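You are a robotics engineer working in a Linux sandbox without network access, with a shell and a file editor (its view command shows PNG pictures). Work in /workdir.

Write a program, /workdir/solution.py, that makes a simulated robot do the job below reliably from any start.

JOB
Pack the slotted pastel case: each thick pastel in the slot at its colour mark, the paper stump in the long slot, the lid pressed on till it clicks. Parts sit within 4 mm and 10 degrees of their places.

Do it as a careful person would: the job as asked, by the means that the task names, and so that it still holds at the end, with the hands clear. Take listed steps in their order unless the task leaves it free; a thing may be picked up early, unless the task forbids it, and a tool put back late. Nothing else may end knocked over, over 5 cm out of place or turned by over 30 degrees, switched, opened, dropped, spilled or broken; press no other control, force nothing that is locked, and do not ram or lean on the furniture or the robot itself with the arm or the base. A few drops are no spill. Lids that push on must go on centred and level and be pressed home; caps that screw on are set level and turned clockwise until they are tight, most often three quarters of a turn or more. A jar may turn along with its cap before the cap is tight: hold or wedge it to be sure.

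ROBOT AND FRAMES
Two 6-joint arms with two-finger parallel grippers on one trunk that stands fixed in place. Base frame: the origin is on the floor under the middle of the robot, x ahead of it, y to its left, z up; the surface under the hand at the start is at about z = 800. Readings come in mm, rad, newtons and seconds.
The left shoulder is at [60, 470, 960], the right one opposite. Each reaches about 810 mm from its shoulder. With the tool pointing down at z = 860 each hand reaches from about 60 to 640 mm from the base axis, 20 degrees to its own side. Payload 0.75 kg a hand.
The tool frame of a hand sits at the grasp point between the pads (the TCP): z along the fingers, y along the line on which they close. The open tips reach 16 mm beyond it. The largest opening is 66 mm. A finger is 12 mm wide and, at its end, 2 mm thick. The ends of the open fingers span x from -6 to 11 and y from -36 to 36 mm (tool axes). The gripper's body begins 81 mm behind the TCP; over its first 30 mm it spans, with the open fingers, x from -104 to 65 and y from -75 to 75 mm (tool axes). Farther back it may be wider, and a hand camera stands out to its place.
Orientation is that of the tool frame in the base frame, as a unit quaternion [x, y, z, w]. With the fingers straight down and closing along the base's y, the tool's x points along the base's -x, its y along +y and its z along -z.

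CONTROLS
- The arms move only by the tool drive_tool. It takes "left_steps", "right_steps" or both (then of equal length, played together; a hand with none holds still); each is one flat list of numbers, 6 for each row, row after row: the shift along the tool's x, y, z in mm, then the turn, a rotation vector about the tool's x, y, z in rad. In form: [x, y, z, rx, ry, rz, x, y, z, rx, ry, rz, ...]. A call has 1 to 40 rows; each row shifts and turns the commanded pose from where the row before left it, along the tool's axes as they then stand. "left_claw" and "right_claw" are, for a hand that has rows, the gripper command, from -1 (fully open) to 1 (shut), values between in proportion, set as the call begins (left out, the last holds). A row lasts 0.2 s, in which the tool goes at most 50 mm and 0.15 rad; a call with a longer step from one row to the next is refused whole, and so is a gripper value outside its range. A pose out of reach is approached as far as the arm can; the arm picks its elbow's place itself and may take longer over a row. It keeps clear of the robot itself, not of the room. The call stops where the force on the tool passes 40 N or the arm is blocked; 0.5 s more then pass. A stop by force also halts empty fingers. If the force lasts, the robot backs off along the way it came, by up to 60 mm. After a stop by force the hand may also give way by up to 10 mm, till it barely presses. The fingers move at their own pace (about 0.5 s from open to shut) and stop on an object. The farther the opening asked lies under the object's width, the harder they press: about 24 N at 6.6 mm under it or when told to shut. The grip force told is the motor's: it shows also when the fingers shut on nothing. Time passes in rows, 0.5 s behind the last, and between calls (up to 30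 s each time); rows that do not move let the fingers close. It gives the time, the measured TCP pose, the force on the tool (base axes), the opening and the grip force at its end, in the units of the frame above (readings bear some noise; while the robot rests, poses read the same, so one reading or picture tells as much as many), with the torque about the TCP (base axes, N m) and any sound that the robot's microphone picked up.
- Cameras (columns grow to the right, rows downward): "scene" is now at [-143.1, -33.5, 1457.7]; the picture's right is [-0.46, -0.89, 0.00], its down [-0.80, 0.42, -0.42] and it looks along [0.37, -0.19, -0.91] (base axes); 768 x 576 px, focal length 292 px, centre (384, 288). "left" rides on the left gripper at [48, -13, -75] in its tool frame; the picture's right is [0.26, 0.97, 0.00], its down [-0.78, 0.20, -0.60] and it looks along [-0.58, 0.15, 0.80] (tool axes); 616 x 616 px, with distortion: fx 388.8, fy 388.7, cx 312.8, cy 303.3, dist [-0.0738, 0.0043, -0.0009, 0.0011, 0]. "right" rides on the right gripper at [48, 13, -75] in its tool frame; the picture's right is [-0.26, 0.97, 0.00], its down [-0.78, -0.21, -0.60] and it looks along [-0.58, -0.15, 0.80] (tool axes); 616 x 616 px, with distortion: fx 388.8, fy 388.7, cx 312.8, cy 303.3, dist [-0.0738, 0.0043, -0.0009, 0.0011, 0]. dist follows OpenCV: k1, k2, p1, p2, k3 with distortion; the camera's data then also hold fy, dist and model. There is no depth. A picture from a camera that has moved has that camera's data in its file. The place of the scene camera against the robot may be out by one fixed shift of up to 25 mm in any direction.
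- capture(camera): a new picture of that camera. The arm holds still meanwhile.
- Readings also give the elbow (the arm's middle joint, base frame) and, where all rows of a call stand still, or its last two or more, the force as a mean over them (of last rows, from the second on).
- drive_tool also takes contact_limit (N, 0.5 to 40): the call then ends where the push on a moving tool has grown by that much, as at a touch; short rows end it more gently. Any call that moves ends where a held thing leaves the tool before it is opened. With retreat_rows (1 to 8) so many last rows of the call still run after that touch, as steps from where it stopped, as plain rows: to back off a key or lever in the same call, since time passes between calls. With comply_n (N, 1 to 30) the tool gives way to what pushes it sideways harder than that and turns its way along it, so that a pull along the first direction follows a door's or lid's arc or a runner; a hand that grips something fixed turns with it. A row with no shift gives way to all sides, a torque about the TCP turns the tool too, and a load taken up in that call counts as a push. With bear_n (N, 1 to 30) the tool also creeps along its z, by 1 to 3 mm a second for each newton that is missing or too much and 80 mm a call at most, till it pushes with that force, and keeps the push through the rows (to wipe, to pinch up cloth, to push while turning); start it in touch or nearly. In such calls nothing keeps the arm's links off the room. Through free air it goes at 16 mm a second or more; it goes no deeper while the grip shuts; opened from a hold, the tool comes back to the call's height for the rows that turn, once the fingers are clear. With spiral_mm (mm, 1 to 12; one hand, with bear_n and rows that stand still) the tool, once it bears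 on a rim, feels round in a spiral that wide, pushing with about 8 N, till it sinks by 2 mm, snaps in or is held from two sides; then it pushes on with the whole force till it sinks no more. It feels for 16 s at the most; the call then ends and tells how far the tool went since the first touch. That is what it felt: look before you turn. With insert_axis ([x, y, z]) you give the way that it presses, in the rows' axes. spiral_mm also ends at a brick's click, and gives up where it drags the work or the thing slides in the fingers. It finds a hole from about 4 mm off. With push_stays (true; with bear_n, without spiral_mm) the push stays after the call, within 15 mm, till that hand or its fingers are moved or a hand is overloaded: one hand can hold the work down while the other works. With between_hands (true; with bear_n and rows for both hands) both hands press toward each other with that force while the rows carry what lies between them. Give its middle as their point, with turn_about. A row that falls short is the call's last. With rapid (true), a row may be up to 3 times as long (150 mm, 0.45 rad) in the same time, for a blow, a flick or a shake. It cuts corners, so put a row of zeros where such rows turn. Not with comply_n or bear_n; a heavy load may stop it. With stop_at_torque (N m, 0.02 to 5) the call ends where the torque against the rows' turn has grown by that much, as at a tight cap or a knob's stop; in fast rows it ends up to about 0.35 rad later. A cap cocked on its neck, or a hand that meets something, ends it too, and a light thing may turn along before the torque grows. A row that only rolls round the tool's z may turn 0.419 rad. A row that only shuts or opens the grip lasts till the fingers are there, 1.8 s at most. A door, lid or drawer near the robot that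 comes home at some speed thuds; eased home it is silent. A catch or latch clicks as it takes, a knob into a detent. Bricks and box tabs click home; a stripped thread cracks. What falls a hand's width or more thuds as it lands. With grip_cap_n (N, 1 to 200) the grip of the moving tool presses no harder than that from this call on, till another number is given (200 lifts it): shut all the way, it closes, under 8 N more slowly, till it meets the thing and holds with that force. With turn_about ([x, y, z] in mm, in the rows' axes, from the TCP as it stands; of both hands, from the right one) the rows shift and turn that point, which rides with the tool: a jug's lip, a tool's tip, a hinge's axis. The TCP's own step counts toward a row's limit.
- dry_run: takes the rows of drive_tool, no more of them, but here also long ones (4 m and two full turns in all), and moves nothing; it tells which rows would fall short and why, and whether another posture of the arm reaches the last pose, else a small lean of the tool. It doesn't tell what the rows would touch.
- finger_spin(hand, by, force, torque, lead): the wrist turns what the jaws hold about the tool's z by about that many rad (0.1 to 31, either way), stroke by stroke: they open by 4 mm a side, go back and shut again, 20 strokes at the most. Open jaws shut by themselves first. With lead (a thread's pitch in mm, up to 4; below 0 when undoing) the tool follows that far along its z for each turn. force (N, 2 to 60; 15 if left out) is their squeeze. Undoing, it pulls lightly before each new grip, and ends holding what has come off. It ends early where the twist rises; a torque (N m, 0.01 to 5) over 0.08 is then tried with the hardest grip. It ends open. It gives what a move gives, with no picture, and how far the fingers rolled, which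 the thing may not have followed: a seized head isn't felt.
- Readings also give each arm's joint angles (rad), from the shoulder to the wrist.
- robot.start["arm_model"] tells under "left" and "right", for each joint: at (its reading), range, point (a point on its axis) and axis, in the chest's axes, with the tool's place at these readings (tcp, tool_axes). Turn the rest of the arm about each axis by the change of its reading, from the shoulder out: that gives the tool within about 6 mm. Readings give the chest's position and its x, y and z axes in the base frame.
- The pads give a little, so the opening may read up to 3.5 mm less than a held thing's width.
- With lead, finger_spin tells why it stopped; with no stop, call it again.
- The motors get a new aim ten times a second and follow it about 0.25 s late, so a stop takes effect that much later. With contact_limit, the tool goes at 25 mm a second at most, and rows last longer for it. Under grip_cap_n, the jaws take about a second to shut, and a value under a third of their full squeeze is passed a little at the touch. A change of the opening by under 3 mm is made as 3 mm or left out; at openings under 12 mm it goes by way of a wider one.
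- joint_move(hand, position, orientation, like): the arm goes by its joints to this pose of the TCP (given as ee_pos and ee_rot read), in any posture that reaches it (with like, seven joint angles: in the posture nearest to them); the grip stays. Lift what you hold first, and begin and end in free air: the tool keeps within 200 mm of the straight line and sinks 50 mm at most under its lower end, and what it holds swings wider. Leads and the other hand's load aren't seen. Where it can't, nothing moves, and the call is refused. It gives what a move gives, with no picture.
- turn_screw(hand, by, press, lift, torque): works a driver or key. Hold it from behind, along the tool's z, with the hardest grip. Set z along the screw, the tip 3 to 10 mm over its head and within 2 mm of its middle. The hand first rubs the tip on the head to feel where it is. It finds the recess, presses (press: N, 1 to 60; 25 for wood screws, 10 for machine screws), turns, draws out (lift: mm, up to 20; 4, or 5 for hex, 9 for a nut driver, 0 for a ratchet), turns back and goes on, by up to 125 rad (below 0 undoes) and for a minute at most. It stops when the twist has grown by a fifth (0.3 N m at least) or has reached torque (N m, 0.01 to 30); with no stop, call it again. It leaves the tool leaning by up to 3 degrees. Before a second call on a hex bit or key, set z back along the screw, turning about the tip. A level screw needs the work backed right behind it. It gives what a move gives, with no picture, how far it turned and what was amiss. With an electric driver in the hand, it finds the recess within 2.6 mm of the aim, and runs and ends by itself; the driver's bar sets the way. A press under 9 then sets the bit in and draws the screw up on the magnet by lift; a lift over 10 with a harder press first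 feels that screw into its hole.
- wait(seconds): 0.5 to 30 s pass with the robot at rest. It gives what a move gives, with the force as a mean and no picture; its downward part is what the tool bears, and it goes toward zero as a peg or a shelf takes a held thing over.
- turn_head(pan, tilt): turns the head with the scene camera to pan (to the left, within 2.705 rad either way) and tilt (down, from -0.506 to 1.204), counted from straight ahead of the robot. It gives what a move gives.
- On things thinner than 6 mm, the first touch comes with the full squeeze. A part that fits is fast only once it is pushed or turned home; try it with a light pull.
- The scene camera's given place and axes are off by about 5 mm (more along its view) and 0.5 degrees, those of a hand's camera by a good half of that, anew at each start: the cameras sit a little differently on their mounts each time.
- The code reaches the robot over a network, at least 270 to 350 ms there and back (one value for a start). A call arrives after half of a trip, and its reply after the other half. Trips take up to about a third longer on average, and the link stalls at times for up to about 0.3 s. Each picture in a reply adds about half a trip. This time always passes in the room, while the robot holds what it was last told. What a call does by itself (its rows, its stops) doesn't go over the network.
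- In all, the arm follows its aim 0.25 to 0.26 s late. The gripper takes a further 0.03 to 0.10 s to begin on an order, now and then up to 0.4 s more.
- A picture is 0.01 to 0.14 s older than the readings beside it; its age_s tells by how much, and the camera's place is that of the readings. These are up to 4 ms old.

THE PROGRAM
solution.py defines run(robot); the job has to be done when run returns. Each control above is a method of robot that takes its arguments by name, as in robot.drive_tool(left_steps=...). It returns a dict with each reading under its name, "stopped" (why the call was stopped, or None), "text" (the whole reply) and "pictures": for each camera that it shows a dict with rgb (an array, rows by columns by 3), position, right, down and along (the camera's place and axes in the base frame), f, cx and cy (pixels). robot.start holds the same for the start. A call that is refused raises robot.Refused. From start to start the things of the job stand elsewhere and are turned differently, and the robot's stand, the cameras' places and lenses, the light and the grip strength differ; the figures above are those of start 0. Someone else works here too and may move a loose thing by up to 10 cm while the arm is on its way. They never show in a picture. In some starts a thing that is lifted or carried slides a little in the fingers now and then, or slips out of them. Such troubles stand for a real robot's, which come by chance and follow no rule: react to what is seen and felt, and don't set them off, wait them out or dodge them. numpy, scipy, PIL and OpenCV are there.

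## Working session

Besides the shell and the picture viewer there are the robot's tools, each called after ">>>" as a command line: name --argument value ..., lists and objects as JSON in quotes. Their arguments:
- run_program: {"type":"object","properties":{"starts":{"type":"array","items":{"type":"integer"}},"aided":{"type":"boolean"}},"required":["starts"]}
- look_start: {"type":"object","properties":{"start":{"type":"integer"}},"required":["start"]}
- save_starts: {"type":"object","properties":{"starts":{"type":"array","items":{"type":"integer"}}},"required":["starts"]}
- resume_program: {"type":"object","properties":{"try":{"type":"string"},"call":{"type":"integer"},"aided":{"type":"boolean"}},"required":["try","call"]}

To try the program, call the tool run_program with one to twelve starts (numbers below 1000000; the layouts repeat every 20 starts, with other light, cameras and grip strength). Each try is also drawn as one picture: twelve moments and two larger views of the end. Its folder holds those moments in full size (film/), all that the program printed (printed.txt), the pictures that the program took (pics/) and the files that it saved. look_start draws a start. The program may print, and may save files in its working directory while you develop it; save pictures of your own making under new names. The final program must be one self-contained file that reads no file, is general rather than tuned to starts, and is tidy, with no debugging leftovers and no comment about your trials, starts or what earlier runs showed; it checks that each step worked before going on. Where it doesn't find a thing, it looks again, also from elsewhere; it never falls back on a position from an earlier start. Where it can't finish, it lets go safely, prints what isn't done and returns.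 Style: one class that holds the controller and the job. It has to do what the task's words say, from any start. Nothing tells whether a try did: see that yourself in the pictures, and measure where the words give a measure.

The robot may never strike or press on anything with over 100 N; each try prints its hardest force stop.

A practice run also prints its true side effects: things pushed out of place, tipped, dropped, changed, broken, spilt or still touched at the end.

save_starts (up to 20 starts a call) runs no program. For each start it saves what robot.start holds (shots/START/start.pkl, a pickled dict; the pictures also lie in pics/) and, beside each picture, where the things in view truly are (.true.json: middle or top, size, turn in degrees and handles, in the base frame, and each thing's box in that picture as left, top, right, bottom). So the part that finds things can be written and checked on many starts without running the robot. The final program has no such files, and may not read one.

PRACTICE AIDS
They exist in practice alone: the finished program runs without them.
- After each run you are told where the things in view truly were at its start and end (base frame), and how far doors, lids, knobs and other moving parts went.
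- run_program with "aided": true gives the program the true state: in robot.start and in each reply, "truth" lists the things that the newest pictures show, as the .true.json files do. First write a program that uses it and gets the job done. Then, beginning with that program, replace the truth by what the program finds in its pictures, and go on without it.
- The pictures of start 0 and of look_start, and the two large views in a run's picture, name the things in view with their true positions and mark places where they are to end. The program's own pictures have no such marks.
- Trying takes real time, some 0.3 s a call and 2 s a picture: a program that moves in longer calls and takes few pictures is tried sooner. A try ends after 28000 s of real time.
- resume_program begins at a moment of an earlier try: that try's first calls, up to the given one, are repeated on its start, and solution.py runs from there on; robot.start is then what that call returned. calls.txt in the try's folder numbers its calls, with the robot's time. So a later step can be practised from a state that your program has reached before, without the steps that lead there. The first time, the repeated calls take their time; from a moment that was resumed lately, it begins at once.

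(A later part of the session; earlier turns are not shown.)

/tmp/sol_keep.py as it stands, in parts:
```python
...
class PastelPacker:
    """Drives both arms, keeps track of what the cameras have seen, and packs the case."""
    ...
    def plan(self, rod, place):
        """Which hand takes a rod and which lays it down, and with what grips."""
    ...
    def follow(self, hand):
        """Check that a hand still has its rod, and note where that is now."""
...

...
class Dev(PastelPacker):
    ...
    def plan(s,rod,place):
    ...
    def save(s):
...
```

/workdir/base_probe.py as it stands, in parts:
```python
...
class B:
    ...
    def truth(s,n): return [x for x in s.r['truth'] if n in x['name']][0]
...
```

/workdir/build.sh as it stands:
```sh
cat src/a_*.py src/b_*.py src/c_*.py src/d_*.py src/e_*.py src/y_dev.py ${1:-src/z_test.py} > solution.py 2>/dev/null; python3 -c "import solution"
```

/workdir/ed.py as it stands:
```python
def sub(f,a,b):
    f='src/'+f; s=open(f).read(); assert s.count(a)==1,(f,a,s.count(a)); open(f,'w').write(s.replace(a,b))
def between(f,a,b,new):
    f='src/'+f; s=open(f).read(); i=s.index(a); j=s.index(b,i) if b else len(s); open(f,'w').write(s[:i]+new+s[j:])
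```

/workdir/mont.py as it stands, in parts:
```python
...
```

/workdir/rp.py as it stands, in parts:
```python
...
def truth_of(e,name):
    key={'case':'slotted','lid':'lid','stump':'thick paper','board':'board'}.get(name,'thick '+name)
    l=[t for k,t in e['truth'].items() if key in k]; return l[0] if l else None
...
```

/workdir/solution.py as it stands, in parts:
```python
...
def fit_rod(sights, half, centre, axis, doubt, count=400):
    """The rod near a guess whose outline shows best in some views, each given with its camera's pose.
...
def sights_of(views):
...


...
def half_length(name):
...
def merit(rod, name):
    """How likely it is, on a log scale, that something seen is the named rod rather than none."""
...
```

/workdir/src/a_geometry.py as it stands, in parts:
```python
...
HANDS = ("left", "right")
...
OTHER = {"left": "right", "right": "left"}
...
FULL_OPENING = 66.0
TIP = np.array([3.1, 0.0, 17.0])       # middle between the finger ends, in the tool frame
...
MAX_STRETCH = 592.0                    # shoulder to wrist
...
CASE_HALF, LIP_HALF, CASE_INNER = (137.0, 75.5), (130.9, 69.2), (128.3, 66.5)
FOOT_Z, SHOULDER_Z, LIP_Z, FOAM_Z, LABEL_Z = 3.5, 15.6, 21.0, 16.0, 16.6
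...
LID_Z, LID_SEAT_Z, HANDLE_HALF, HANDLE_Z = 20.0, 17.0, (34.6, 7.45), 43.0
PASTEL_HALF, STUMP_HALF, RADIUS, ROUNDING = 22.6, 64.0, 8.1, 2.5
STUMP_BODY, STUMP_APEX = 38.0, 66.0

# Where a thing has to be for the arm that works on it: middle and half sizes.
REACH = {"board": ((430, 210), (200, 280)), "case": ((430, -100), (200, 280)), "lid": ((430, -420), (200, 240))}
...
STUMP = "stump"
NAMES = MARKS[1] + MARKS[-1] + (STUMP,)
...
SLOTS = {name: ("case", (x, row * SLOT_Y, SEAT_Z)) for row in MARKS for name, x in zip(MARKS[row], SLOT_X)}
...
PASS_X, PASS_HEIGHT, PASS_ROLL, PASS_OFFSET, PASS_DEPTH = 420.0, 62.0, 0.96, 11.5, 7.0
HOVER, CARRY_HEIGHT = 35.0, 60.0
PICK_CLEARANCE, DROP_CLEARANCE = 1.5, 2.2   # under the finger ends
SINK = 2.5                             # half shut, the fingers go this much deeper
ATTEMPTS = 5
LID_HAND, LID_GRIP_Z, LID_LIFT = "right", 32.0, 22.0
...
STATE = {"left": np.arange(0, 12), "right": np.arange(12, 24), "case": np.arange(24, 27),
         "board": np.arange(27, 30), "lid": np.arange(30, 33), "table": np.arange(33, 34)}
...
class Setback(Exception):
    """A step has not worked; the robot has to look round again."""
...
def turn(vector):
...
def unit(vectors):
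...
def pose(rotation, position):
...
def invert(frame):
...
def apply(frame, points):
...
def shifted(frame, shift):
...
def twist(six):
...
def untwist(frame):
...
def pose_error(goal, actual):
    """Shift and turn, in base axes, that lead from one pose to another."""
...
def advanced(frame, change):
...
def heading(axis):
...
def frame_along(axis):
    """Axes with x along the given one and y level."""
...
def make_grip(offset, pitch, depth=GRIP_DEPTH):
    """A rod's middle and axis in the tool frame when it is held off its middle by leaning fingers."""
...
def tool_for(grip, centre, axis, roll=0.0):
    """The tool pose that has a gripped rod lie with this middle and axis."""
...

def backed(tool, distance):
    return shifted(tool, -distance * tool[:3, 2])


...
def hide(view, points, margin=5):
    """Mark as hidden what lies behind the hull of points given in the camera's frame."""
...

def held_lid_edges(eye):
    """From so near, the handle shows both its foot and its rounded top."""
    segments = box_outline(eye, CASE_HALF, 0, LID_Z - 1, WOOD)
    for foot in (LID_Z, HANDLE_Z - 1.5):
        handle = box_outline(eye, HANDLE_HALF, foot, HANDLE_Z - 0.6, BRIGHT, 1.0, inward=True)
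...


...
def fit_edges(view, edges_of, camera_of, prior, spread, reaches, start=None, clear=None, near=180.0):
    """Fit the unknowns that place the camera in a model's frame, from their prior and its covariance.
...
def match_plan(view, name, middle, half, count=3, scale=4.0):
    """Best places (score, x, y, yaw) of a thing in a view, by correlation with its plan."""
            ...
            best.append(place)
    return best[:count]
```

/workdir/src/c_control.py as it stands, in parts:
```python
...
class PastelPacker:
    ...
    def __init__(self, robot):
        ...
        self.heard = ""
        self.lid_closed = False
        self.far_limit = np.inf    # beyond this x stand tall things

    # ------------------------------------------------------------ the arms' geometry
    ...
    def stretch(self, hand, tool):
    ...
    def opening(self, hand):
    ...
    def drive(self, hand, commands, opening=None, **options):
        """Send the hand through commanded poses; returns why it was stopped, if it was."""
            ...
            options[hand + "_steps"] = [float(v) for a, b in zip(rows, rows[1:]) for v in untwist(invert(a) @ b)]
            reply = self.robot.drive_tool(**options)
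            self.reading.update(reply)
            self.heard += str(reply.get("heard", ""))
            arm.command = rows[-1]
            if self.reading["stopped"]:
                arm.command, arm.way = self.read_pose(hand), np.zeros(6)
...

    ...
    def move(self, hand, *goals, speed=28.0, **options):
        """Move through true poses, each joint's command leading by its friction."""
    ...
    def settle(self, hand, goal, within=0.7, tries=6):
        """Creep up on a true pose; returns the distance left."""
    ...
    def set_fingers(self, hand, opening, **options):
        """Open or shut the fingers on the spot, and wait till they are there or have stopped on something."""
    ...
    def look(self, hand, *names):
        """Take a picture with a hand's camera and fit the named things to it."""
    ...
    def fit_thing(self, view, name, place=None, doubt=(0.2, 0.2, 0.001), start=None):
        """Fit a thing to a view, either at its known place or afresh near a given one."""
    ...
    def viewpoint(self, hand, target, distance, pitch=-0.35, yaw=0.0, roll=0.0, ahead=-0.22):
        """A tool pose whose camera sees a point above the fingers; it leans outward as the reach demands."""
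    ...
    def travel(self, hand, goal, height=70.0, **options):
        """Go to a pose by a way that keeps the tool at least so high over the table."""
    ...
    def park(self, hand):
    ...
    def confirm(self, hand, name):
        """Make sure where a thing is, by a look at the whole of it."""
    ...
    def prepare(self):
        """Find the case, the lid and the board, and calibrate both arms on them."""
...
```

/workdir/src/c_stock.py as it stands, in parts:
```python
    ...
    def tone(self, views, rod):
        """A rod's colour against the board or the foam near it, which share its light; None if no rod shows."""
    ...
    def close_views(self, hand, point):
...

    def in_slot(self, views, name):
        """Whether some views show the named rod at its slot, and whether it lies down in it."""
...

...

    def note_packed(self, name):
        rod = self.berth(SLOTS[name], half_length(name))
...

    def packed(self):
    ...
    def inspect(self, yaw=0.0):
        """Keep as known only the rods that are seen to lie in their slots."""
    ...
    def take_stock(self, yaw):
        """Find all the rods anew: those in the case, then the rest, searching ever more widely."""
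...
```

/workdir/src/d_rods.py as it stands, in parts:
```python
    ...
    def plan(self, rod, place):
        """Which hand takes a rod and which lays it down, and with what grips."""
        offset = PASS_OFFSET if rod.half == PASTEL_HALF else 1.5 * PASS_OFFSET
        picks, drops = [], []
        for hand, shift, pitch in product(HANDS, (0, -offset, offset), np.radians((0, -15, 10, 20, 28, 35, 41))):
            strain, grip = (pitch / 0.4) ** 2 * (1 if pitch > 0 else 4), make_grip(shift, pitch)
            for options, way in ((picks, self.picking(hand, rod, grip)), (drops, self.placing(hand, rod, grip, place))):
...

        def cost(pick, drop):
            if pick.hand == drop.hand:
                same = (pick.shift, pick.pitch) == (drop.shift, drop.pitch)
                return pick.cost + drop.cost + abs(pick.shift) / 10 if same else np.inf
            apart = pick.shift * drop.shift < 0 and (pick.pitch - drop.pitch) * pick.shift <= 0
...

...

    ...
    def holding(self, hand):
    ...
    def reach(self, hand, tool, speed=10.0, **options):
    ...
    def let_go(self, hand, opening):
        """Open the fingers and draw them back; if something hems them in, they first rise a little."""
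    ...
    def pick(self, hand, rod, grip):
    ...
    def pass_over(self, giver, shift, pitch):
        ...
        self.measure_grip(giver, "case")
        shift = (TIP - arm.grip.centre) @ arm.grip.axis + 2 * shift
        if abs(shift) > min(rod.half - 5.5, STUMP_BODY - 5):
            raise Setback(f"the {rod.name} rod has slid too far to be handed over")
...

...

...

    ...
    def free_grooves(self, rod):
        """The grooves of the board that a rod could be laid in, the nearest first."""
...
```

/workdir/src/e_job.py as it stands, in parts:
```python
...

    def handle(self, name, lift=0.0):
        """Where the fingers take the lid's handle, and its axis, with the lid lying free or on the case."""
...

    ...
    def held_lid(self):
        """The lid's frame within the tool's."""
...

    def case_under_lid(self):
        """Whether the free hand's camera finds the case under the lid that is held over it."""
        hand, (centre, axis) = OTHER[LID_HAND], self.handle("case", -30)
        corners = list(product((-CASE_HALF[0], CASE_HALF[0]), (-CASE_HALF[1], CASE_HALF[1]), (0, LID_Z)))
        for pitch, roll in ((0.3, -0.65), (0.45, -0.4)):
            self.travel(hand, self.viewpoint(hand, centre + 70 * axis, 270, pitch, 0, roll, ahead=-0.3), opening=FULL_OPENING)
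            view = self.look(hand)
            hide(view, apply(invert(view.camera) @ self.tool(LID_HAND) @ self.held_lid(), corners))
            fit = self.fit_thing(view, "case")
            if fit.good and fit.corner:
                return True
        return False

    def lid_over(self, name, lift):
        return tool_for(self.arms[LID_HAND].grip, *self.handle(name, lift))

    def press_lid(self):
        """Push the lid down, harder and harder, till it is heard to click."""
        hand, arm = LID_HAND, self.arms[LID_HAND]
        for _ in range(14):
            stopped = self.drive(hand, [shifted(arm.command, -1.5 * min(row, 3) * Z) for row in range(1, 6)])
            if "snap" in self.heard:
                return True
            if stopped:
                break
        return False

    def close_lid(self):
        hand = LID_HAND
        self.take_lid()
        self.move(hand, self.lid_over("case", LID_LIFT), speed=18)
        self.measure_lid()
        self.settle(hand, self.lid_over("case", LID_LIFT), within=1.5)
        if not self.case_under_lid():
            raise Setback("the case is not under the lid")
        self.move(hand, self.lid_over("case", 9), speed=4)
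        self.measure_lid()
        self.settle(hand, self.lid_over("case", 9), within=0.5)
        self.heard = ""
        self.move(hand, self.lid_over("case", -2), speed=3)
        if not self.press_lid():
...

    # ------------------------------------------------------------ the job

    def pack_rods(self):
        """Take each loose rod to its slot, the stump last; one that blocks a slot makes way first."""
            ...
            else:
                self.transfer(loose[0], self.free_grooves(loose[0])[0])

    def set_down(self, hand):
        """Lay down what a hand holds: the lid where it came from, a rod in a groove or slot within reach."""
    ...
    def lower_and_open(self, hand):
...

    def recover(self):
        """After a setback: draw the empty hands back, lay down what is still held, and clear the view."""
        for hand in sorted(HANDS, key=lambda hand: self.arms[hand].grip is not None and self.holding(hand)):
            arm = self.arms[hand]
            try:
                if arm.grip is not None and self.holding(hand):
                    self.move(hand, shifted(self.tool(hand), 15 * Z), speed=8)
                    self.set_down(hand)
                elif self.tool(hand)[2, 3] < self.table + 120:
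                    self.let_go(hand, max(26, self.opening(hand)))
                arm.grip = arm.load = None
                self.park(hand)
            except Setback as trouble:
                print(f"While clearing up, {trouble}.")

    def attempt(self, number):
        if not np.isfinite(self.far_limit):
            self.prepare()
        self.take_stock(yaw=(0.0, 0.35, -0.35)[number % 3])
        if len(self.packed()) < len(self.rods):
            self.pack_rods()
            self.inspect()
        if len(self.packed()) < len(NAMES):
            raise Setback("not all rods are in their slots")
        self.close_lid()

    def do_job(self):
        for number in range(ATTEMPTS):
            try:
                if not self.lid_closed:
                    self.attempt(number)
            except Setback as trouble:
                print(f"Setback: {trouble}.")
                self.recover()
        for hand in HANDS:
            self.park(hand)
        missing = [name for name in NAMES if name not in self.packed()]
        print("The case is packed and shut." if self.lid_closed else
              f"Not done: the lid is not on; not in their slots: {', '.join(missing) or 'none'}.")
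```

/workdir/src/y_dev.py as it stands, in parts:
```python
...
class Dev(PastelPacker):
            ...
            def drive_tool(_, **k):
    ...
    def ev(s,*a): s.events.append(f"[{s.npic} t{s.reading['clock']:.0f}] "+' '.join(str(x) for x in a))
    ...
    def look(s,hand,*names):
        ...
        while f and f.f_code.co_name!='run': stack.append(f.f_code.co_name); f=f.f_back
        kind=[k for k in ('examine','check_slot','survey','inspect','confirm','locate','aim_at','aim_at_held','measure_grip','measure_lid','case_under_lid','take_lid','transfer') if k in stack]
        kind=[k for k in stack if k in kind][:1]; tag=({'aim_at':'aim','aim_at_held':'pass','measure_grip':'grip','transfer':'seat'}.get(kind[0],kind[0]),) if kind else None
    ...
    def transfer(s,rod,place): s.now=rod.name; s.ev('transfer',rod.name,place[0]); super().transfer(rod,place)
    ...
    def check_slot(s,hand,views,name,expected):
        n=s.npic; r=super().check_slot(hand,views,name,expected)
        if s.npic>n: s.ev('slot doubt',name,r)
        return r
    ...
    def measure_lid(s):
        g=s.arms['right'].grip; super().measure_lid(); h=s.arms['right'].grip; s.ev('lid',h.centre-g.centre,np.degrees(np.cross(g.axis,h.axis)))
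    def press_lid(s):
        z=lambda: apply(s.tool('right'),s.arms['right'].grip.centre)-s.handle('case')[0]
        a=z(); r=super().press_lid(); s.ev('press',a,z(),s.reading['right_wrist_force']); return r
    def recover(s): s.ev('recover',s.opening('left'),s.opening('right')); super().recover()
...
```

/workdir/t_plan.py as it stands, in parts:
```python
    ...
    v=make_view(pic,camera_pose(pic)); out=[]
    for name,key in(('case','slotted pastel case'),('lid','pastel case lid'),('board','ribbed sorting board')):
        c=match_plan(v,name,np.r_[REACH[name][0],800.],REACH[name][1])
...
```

```bash
cd /workdir && python3 - <<'E'
from ed import *
between('c_stock.py','    def in_slot(self','    def note_packed','''    def overhang(self, views, name):
        """How far a rod shows beyond the play that its slot leaves it; None if it does not show there at all.

        One that has not dropped in rides with an end on the wall or the label.
        """
        berth, fits = self.berth(SLOTS[name], half_length(name)), []
        for along in (0, -6, 6):
            rise, doubt = along * (0.4 if name == STUMP else 0.8), 0.5 + abs(along) / 6
            centre, axis = berth.centre + along * berth.axis + abs(rise) * Z, unit(berth.axis + rise / berth.half * Z)
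            fits.append(fit_rod(sights_of(views), berth.half, centre, axis,
                                (2, 1.5, doubt, 1 / berth.half, doubt / berth.half), 300))
        rod = max(fits, key=lambda fit: fit.likeness + 0.005 * (fit is fits[0]))
        rod.tone, frame = self.tone(views, rod), frame_along(berth.axis)
        if merit(rod, name) < -2:
            return None
        (along, across, _), slant = (rod.centre - berth.centre) @ frame, rod.half * rod.axis @ frame[:, 1]
        return max(abs(along) - (STUMP_PLAY if name == STUMP else PASTEL_PLAY), abs(across) - PASTEL_PLAY,
                   abs(slant) - PASTEL_PLAY)

    def check_slot(self, hand, views, name, expected):
        """Whether the named rod lies in its slot; in doubt, by some closer looks."""
        overhang = self.overhang(views, name)
        if expected if overhang is None else overhang > 0.3:
            overhang = self.overhang(self.close_views(hand, self.berth(SLOTS[name]).centre), name)
        return overhang is not None and overhang < 1.5

''')
sub('a_geometry.py','STUMP_BODY, STUMP_APEX = 38.0, 66.0\n','STUMP_BODY, STUMP_APEX = 38.0, 66.0\nPASTEL_PLAY, STUMP_PLAY = 3.1, 2.3     # either way along their slots\n')
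sub('a_geometry.py','HOVER, CARRY_HEIGHT','STUMP_GRIP = -23.0                     # held so far off its middle, the stump shows the camera its near point\nHOVER, CARRY_HEIGHT')
sub('d_rods.py','''        offset = PASS_OFFSET if rod.half == PASTEL_HALF else 1.5 * PASS_OFFSET
        picks, drops = [], []
        for hand, shift, pitch in product(HANDS, (0, -offset, offset), np.radians((0, -15, 10, 20, 28, 35, 41))):
''','''        shifts = (STUMP_GRIP, PASS_OFFSET) if rod.name == STUMP else (0, -PASS_OFFSET, PASS_OFFSET)
        picks, drops = [], []
        for hand, shift, pitch in product(HANDS, shifts, np.radians((0, -15, 10, 20, 28, 35, 41))):
''')
sub('d_rods.py','''        def cost(pick, drop):
            if pick.hand''','''        def cost(pick, drop):
            if rod.name == STUMP and drop.shift != STUMP_GRIP:
                return np.inf
            if pick.hand''')
sub('d_rods.py','''        shift = (TIP - arm.grip.centre) @ arm.grip.axis + 2 * shift
''','''        side, held = np.sign(shift), (TIP - arm.grip.centre) @ arm.grip.axis
        shift = side * max(side * shift, side * held + 2 * PASS_OFFSET)
''')
between('e_job.py','    def handle(self','    def held_lid','''    def lid_place(self, name, lift=0.0, shift=0.0):
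        """The lid's frame, with x toward the left, where it lies free or on the case, or off from there."""
        frame = self.frame(name)
        return facing_left(frame) @ pose(np.eye(3), [shift, 0, lift + LID_SEAT_Z * (name == "case")])

    def lid_grip(self, *places):
        """The most upright grip on the handle with which the arm reaches the lid in all these frames."""
        for pitch in np.radians((0, 10, 20, 28, 35, 42)):
            grip = make_grip(0, pitch, 7)
            tools = [shifted(tool_on_lid(grip, lid), lift * Z) for lid in places for lift in (-5, 40)]
            if max(self.stretch(LID_HAND, tool) for tool in tools) < MAX_STRETCH - 8:
                return grip
        raise Setback("the lid or the case is out of reach")

    def take_lid(self):
        """Look at the case and the lid as the hand will stand to them, and take the lid."""
        hand = LID_HAND
        self.confirm(hand, "lid")
        grip = self.lid_grip(self.lid_place("lid"), self.lid_place("case"))
        for name, back in (("case", 110), ("lid", 110), ("lid", 35), ("lid", 25)):
            self.travel(hand, backed(tool_on_lid(grip, self.lid_place(name)), back), opening=FULL_OPENING)
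            if name not in self.look(hand, name).fits and back != 25:
                raise Setback(f"the {name} is not where it was")
        self.lift_lid(grip, self.lid_place("lid"))

    def lift_lid(self, grip, lid):
        """Shut the fingers on the handle of the lid that lies in this frame, and raise it clear of the case."""
        hand, tool = LID_HAND, tool_on_lid(grip, lid)
        self.reach(hand, tool, opening=34)
        self.set_fingers(hand, 0, grip_cap_n=200)
        if not self.holding(hand):
            raise Setback("the fingers missed the lid's handle")
        local = invert(self.tool(hand)) @ lid
        self.arms[hand].grip = SimpleNamespace(centre=apply(local, LID_GRIP_Z * Z) * [1, 0, 1],
                                               axis=unit(local[:3, 0] * [1, 0, 1]))
        self.move(hand, shifted(tool, (LID_SEAT_Z + LID_LIFT) * Z), speed=10)
        self.measure_lid()

    def fetch_lid(self):
        """Find a lid that has slipped; if it has come down on the case, lay it back in its place."""
        hand = LID_HAND
        for pitch, yaw in ((-0.2, 0.0), (-0.1, 0.4), (-0.35, -0.4)):
            self.travel(hand, self.viewpoint(hand, self.fallen_lid, 300, pitch, yaw), height=100, opening=FULL_OPENING)
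            lid = fit_fallen_lid(self.look(hand), self.fallen_lid)
            if lid is not None:
                break
        else:
            raise Setback("the lid that slipped was not found")
        if lid[2, 3] < self.table + 5:
            self.state[STATE["lid"]] = *lid[:2, 3], heading(lid[:, 0])
        else:
            grip = self.lid_grip(lid, self.lid_place("lid"))
            self.travel(hand, backed(tool_on_lid(grip, lid), 40), height=100)
            self.lift_lid(grip, lid)
            self.set_down(hand)
        self.fallen_lid = None

''')
between('e_job.py','    def case_under_lid','    # ------------------------------------------------------------ the job','''    def case_under_lid(self):
        """Whether the free hand's camera finds the case under the lid that is held over it."""
        hand, target = OTHER[LID_HAND], self.lid_place("case", 2, 70)[:3, 3]
        corners = list(product((-CASE_HALF[0], CASE_HALF[0]), (-CASE_HALF[1], CASE_HALF[1]), (0, LID_Z)))
        for pitch, roll in ((0.3, -0.65), (0.45, -0.4)):
            self.travel(hand, self.viewpoint(hand, target, 270, pitch, 0, roll, ahead=-0.3), opening=FULL_OPENING)
            view = self.look(hand)
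            hide(view, apply(invert(view.camera) @ self.tool(LID_HAND) @ self.held_lid(), corners))
            fit = self.fit_thing(view, "case")
            if fit.good and fit.corner:
                return True
        return False

    def lid_over(self, *place):
        return tool_on_lid(self.arms[LID_HAND].grip, self.lid_place(*place))

    def press_lid(self, shift):
        """Lower the lid level on the case and push it down, harder and harder, till it is heard to click."""
        hand, arm = LID_HAND, self.arms[LID_HAND]
        self.heard = ""
        self.move(hand, self.lid_over("case", -2, shift), speed=3)
        for _ in range(14):
            if "snap" in self.heard or self.drive(hand, [shifted(arm.command, -1.5 * row * Z) for row in (1, 2, 3, 3, 3)]):
                break
        return "snap" in self.heard

    def close_lid(self):
        """Put the lid on; where it does not click, lift it and try a little farther along the case."""
        hand = LID_HAND
        self.take_lid()
        for shift in (0.0, 1.5, -1.5):
            self.move(hand, self.lid_over("case", LID_LIFT), speed=18)
            self.measure_lid()
            self.settle(hand, self.lid_over("case", LID_LIFT), within=1.5)
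            if not self.case_under_lid():
                raise Setback("the case is not under the lid")
            self.move(hand, self.lid_over("case", 9, shift), speed=4)
            self.measure_lid()
            self.settle(hand, self.lid_over("case", 9, shift), within=0.5)
            if self.press_lid(shift):
                self.lid_closed, self.arms[hand].grip = True, None
                self.move(hand, self.tool(hand))
                return self.let_go(hand, 40)
        raise Setback("the lid did not click")

''')
sub('e_job.py','''            else:
                self.transfer(loose[0], self.free_grooves(loose[0])[0])
''','''            elif self.free_grooves(loose[0]):
                self.transfer(loose[0], self.free_grooves(loose[0])[0])
            else:
                raise Setback(f"there is no room to put the {loose[0].name} rod aside")
''')
between('e_job.py','    def recover(self)',None,'''    def recover(self):
        """After a setback: draw the empty hands back, lay down what is still held, and clear the view."""
        for hand in sorted(HANDS, key=lambda hand: self.arms[hand].grip is not None and self.holding(hand)):
            arm = self.arms[hand]
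            try:
                if arm.grip and self.holding(hand):
                    self.move(hand, shifted(self.tool(hand), 15 * Z), speed=8)
                    self.set_down(hand)
            except Setback as trouble:
                print(f"While laying down what was held, {trouble}.")
            try:
                if arm.grip and not arm.load and not self.holding(hand):
                    self.fallen_lid = np.r_[self.tool(hand)[:2, 3], self.table + LID_Z]
                elif arm.grip and self.holding(hand):
                    self.lower_and_open(hand)
                if self.tool(hand)[2, 3] < self.table + 120:
                    self.let_go(hand, max(26, self.opening(hand)))
                arm.grip = arm.load = None
                self.park(hand)
            except Setback as trouble:
                print(f"While drawing back, {trouble}.")

    def attempt(self, number):
        if not np.isfinite(self.far_limit):
            self.prepare()
        if self.fallen_lid is not None:
            self.fetch_lid()
        self.take_stock(yaw=(0.0, 0.35, -0.35)[number % 3])
        if len(self.packed()) < len(self.rods):
            self.pack_rods()
            self.inspect()
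        if len(self.packed()) < len(NAMES):
            raise Setback("not all rods are in their slots")
        self.close_lid()

    def do_job(self):
        for number in range(ATTEMPTS):
            try:
                if not self.lid_closed:
                    self.attempt(number)
                for hand in HANDS:
                    self.park(hand)
                break
            except Setback as trouble:
                print(f"Setback: {trouble}.")
                self.recover()
        missing = [name for name in NAMES if name not in self.packed()]
        print("The case is packed and shut." if self.lid_closed else
              f"Not done: the lid is not on; not in their slots: {', '.join(missing) or 'none'}.")
''')
sub('c_control.py','''            reply = self.robot.drive_tool(**options)
''','''            try:
                reply = self.robot.drive_tool(**options)
            except self.robot.Refused as refusal:
                raise Setback(f"a move of the {hand} arm was refused: {refusal}") from refusal
''')
sub('c_control.py','''        self.lid_closed = False
''','''        self.lid_closed = False
        self.fallen_lid = None     # where the lid has slipped out of the fingers
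''')
sub('a_geometry.py','''def backed(tool''','''def facing_left(frame):
    """A thing's frame, turned half round if need be so that its x points to the robot's left."""
    return frame if frame[1, 0] > 0 else frame @ pose(turn(np.pi * Z), 0)


def tool_on_lid(grip, lid):
    """The tool pose that has the lid, gripped by its handle, lie in this frame."""
    return tool_for(grip, apply(lid, LID_GRIP_Z * Z), lid[:3, 0], np.arcsin(lid[2, 1]))


def backed(tool''')
sub('a_geometry.py','''    return best[:count]
''','''    return best[:count]


def fit_fallen_lid(view, near):
    """The frame of the lid near a point, where it may lie flat, on the case or leaning against it."""
    fits = []
    for (_, x, y, yaw), (height, tilt) in product(match_plan(view, "lid", near, (120, 120)),
                                                  ((0, 0), (LIP_Z, 0), (12, -0.1), (12, 0.1), (18, -0.14), (18, 0.14))):
        lid = facing_left(pose(turn(yaw * Z), [x, y, near[2] - LID_Z]))
        fit = fit_edges(view, lid_edges, lambda value: invert(lid @ twist(value)) @ view.camera, [0, 0, height, 0, tilt, 0],
                        np.diag(np.square((10, 10, 8, 0.04, 0.06, 0.08))), (24, 16, 10, 6, 4, 3))
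        if fit.count > max(70, 0.65 * fit.shown) and fit.sides >= 3:
            fits.append((fit.count, lid @ twist(fit.value)))
    return max(fits, key=lambda fit: fit[0], default=(0, None))[1]
''')
sub('y_dev.py','''    def press_lid(s):
        z=lambda: apply(s.tool('right'),s.arms['right'].grip.centre)-s.handle('case')[0]
        a=z(); r=super().press_lid(); s.ev('press',a,z(),s.reading['right_wrist_force']); return r''','''    def press_lid(s,shift):
        z=lambda: apply(s.tool('right'),s.arms['right'].grip.centre)-apply(s.lid_place('case'),LID_GRIP_Z*Z)
        a=z(); r=super().press_lid(shift); s.ev('press',shift,a,z(),s.reading['right_wrist_force']); return r
    def overhang(s,views,name):
        r=super().overhang(views,name); s.last_over=getattr(s,'last_over',[])[-1:]+[None if r is None else round(float(r),1)]; return r''')
sub('y_dev.py',"s.ev('slot doubt',name,r)","s.ev('slot doubt',name,s.last_over,r)")
sub('y_dev.py',"'take_lid','transfer')","'take_lid','fetch_lid','shift_by_ends','transfer')")
E
./build.sh src/z_run.py; grep -n "handle(" solution.py
```

```text
(no output)
```

```bash
cd /workdir && python3 - <<'E'
from ed import *
sub('e_job.py','''        else:
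            raise Setback("the lid that slipped was not found")''','''        else:
            self.fallen_lid = None
            raise Setback("the lid that slipped was not found")''')
import json
out={}
for k in range(20):
    d=json.load(open(f'shots/{k}/pics/000_scene.true.json'))
    th=[v for v in d.values() if isinstance(v,list) and v and isinstance(v[0],dict)][0]
    g=lambda key:[(t['centre'][0],t['centre'][1],t['yaw']) for t in th if key in t['name']]
    print(k,g('slotted'),g('case lid'),g('board'),g('thick paper'))
    out[k]=g('slotted')[0][:2]
print(out)
E
```

```text
0 [(388.0, -211.0, -90.0)] [(355.0, -507.0, -87.0)] [(367.0, 113.0, -96.0)] [(380.0, 231.0, -6.0)]
1 [(431.0, -140.0, -84.0)] [(416.0, -467.0, 100.0)] [(407.0, 178.0, -99.0)] [(426.0, 296.0, -9.0)]
2 [(338.0, -163.0, -87.0)] [(338.0, -458.0, -92.0)] [(341.0, 178.0, -83.0)] [(328.0, 297.0, 7.0)]
3 [(491.0, -133.0, -93.0)] [(479.0, -444.0, -101.0)] [(464.0, 198.0, -79.0)] [(442.0, 315.0, 11.0)]
4 [(462.0, -161.0, -97.0)] [(468.0, -468.0, -88.0)] [(438.0, 165.0, -97.0)] [(452.0, 283.0, -7.0)]
5 [(356.0, -194.0, -95.0)] [(387.0, -520.0, -96.0)] [(353.0, 135.0, -90.0)] [(353.0, 254.0, 0.0)]
6 [(365.0, -163.0, -89.0)] [(389.0, -463.0, -96.0)] [] [(351.0, 286.0, 2.0)]
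7 [(443.0, -49.0, -88.0)] [(417.0, -361.0, 91.0)] [(393.0, 277.0, -96.0)] [(405.0, 396.0, -6.0)]
8 [(327.0, -83.0, -88.0)] [(369.0, -398.0, -103.0)] [] [(333.0, 347.0, 6.0)]
9 [(534.0, -107.0, -93.0)] [(528.0, -414.0, -94.0)] [(495.0, 234.0, -94.0)] [(504.0, 352.0, -4.0)]
10 [(435.0, -138.0, -97.0)] [(402.0, -463.0, -87.0)] [(381.0, 187.0, -92.0)] [(386.0, 306.0, -2.0)]
11 [(488.0, -161.0, -98.0)] [(490.0, -460.0, -90.0)] [(429.0, 180.0, -90.0)] [(429.0, 299.0, 0.0)]
12 [(402.0, -106.0, 84.0)] [(431.0, -417.0, -86.0)] [(410.0, 215.0, -90.0)] [(410.0, 334.0, 0.0)]
13 [(438.0, -205.0, -93.0)] [(420.0, -519.0, -82.0)] [(374.0, 109.0, -90.0)] [(374.0, 228.0, 0.0)]
14 [(487.0, -195.0, 86.0)] [(506.0, -502.0, 84.0)] [(483.0, 106.0, -88.0)] [(478.0, 225.0, 2.0)]
15 [(368.0, -94.0, 104.0)] [(334.0, -410.0, 97.0)] [(379.0, 236.0, -84.0)] [(368.0, 354.0, 6.0)]
16 [(534.0, -44.0, -83.0)] [(547.0, -356.0, -92.0)] [(505.0, 283.0, -88.0)] [(501.0, 402.0, 2.0)]
17 [(372.0, -154.0, -98.0)] [(389.0, -460.0, -93.0)] [(346.0, 157.0, -95.0)] [(357.0, 276.0, -5.0)]
18 [(469.0, -210.0, -87.0)] [(463.0, -513.0, -92.0)] [(461.0, 127.0, -78.0)] [(437.0, 243.0, 12.0)]
19 [(474.0, -155.0, -95.0)] [(426.0, -453.0, -89.0)] [(468.0, 198.0, -83.0)] [(453.0, 316.0, 7.0)]
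{0: (388.0, -211.0), 1: (431.0, -140.0), 2: (338.0, -163.0), 3: (491.0, -133.0), 4: (462.0, -161.0), 5: (356.0, -194.0), 6: (365.0, -163.0), 7: (443.0, -49.0), 8: (327.0, -83.0), 9: (534.0, -107.0), 10: (435.0, -138.0), 11: (488.0, -161.0), 12: (402.0, -106.0), 13: (438.0, -205.0), 14: (487.0, -195.0), 15: (368.0, -94.0), 16: (534.0, -44.0), 17: (372.0, -154.0), 18: (469.0, -210.0), 19: (474.0, -155.0)}
```

```bash
cd /workdir && cat > src/z_exp.py <<'E'
CASES={0: (388.0, -211.0), 1: (431.0, -140.0), 2: (338.0, -163.0), 3: (491.0, -133.0), 4: (462.0, -161.0), 5: (356.0, -194.0), 6: (365.0, -163.0), 7: (443.0, -49.0), 8: (327.0, -83.0), 9: (534.0, -107.0), 10: (435.0, -138.0), 11: (488.0, -161.0), 12: (402.0, -106.0), 13: (438.0, -205.0), 14: (487.0, -195.0), 15: (368.0, -94.0), 16: (534.0, -44.0), 17: (372.0, -154.0), 18: (469.0, -210.0), 19: (474.0, -155.0)}
class LidDrop(Dev):
    def do_job(s):
        s.prepare(); s.park('left')
        for f in (.25,.45,.7,.9,1.):
            try:
                s.take_lid(); a,b=s.lid_over('lid',39),s.lid_over('case',LID_LIFT)
                s.move('right',advanced(a,f*pose_error(b,a)),speed=18); s.set_fingers('right',30); s.measure_lid()
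            except Setback as e: s.ev(f,e); s.recover()
            s.look('right'); s.ev(s.truth['pastel case lid'])
            for k in range(2):
                try:
                    if s.fallen_lid is not None: s.fetch_lid(); s.look('right'); s.ev('fetched',s.truth['pastel case lid'],s.state[STATE['lid']])
                except Setback as e: s.ev(e); s.recover()
        s.close_lid()
    def lift_lid(s,grip,lid): s.ev('lift',untwist(lid)*[1,1,1,57,57,57]); super().lift_lid(grip,lid)
class RodDrop(Dev):
    def carry(s,hand,goal):
        nm=s.arms[hand].load.name; s.cnt=getattr(s,'cnt',{}); k=s.cnt[nm]=s.cnt.get(nm,0)+1
        if nm in s.drops and s.drops[nm][0]==k:
            a=s.tool(hand); g=advanced(a,s.drops[nm][1]*pose_error(goal,a)); g[2,3]=max(g[2,3],s.table+50)
            s.travel(hand,g,height=CARRY_HEIGHT,speed=22); s.set_fingers(hand,24); s.ev('dropped',nm); s.dropped=nm; s.follow(hand)
        super().carry(hand,goal)
    def take_stock(s,yaw):
        super().take_stock(yaw)
        if getattr(s,'dropped',None): s.ev([t for k,t in s.truth.items() if 'thick '+s.dropped in k or s.dropped==STUMP and 'thick paper' in k],[r.centre for r in s.rods if r.name==s.dropped])
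def run(robot):
    x=[t for t in robot.start['truth'] if 'slotted' in t['name']][0]['centre']; key=min(CASES,key=lambda k:np.hypot(CASES[k][0]-x[0],CASES[k][1]-x[1]))
    if key in(3,7): p=LidDrop(robot)
    elif key in(1,13): p=RodDrop(robot); p.drops={1:dict(grey=(1,.5),black=(2,.8),yellow=(2,.6),red=(2,.9),stump=(2,.75)),13:dict(white=(2,.8),blue=(1,.9),cream=(1,.3),brown=(2,.55),stump=(1,.6))}[key]
    else: p=Dev(robot)
    try: p.do_job()
    except Exception: print(traceback.format_exc()[-500:])
    p.save()
E
sed -i 's/^ATTEMPTS = 5/ATTEMPTS = 10/' src/a_geometry.py; ./build.sh src/z_exp.py; cat > t60.py <<'E'
from rp import *
for k in range(20):
    st=pickle.load(open(f'shots/{k}/start.pkl','rb')); p=PastelPacker(SimpleNamespace(start=st))
    d=json.load(open(f'shots/{k}/pics/000_scene.true.json')); th=[v for v in d.values() if isinstance(v,list) and v and isinstance(v[0],dict)][0]
    g=lambda key:[t for t in th if key in t['name']]
    t=g('thick paper')[0]; a=np.radians(t['yaw']); ax=np.array([np.cos(a),np.sin(a),0])
    for n,key in(('case','slotted'),('lid','case lid')): u=g(key)[0]; p.state[STATE[n]]=*u['centre'][:2],np.radians(u['yaw'])
    p.state[STATE['board']]=*(np.array(t['centre'])-119.5*np.cross(Z,ax))[:2],a-np.pi/2; p.far_limit=p.state[27]+240
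    rod=SimpleNamespace(centre=np.array(t['centre']),axis=ax,half=STUMP_HALF,name=STUMP); p.rods=[rod]
    a,b=p.plan(rod,SLOTS[STUMP]); print(k,*[f"{w.hand[0]} {w.shift:.0f} p{np.degrees(w.pitch):.0f} l{w.lift:.1f} c{w.cost:.1f};" for w in(a,b)],np.degrees(np.arcsin(p.lid_grip(p.lid_place('lid'),p.lid_place('case')).axis[2])).round())
E
timeout 500 python3 t60.py
```

```text
0 l 12 p0 l2.5 c1.3; r -23 p0 l5.2 c2.6; 0.0
1 l 12 p0 l2.5 c1.3; r -23 p0 l5.2 c2.6; 0.0
2 l 12 p0 l2.5 c1.3; r -23 p0 l5.2 c2.6; 0.0
3 l 12 p0 l2.5 c1.3; r -23 p0 l5.2 c2.6; 0.0
4 l 12 p0 l2.5 c1.3; r -23 p0 l5.2 c2.6; 0.0
5 l 12 p0 l2.5 c1.2; r -23 p0 l5.2 c2.6; 0.0
6 l 12 p0 l2.5 c1.3; r -23 p0 l5.2 c2.6; 0.0
7 l 12 p0 l2.5 c1.3; r -23 p0 l5.2 c2.6; 10.0
8 l 12 p0 l2.5 c1.3; r -23 p0 l5.2 c2.6; 0.0
9 l 12 p0 l2.5 c1.3; r -23 p0 l5.2 c2.6; 20.0
10 l 12 p0 l2.5 c1.3; r -23 p0 l5.2 c2.6; 0.0
11 l 12 p0 l2.5 c1.2; r -23 p0 l5.2 c2.6; 0.0
12 l -23 p0 l2.5 c1.2; l -23 p0 l5.2 c3.4; 0.0
13 l 12 p0 l2.5 c1.2; r -23 p0 l5.2 c2.6; 0.0
14 l 12 p0 l2.5 c1.3; r -23 p0 l5.2 c2.9; 0.0
15 l -23 p0 l2.5 c1.3; l -23 p0 l5.2 c2.6; 0.0
16 l 12 p0 l2.5 c1.3; r -23 p0 l5.2 c2.9; 42.0
17 l 12 p0 l2.5 c1.3; r -23 p0 l5.2 c2.6; 0.0
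18 l 12 p0 l2.5 c1.3; r -23 p0 l5.2 c2.6; 0.0
19 l 12 p0 l2.5 c1.3; r -23 p0 l5.2 c2.6; 0.0
```

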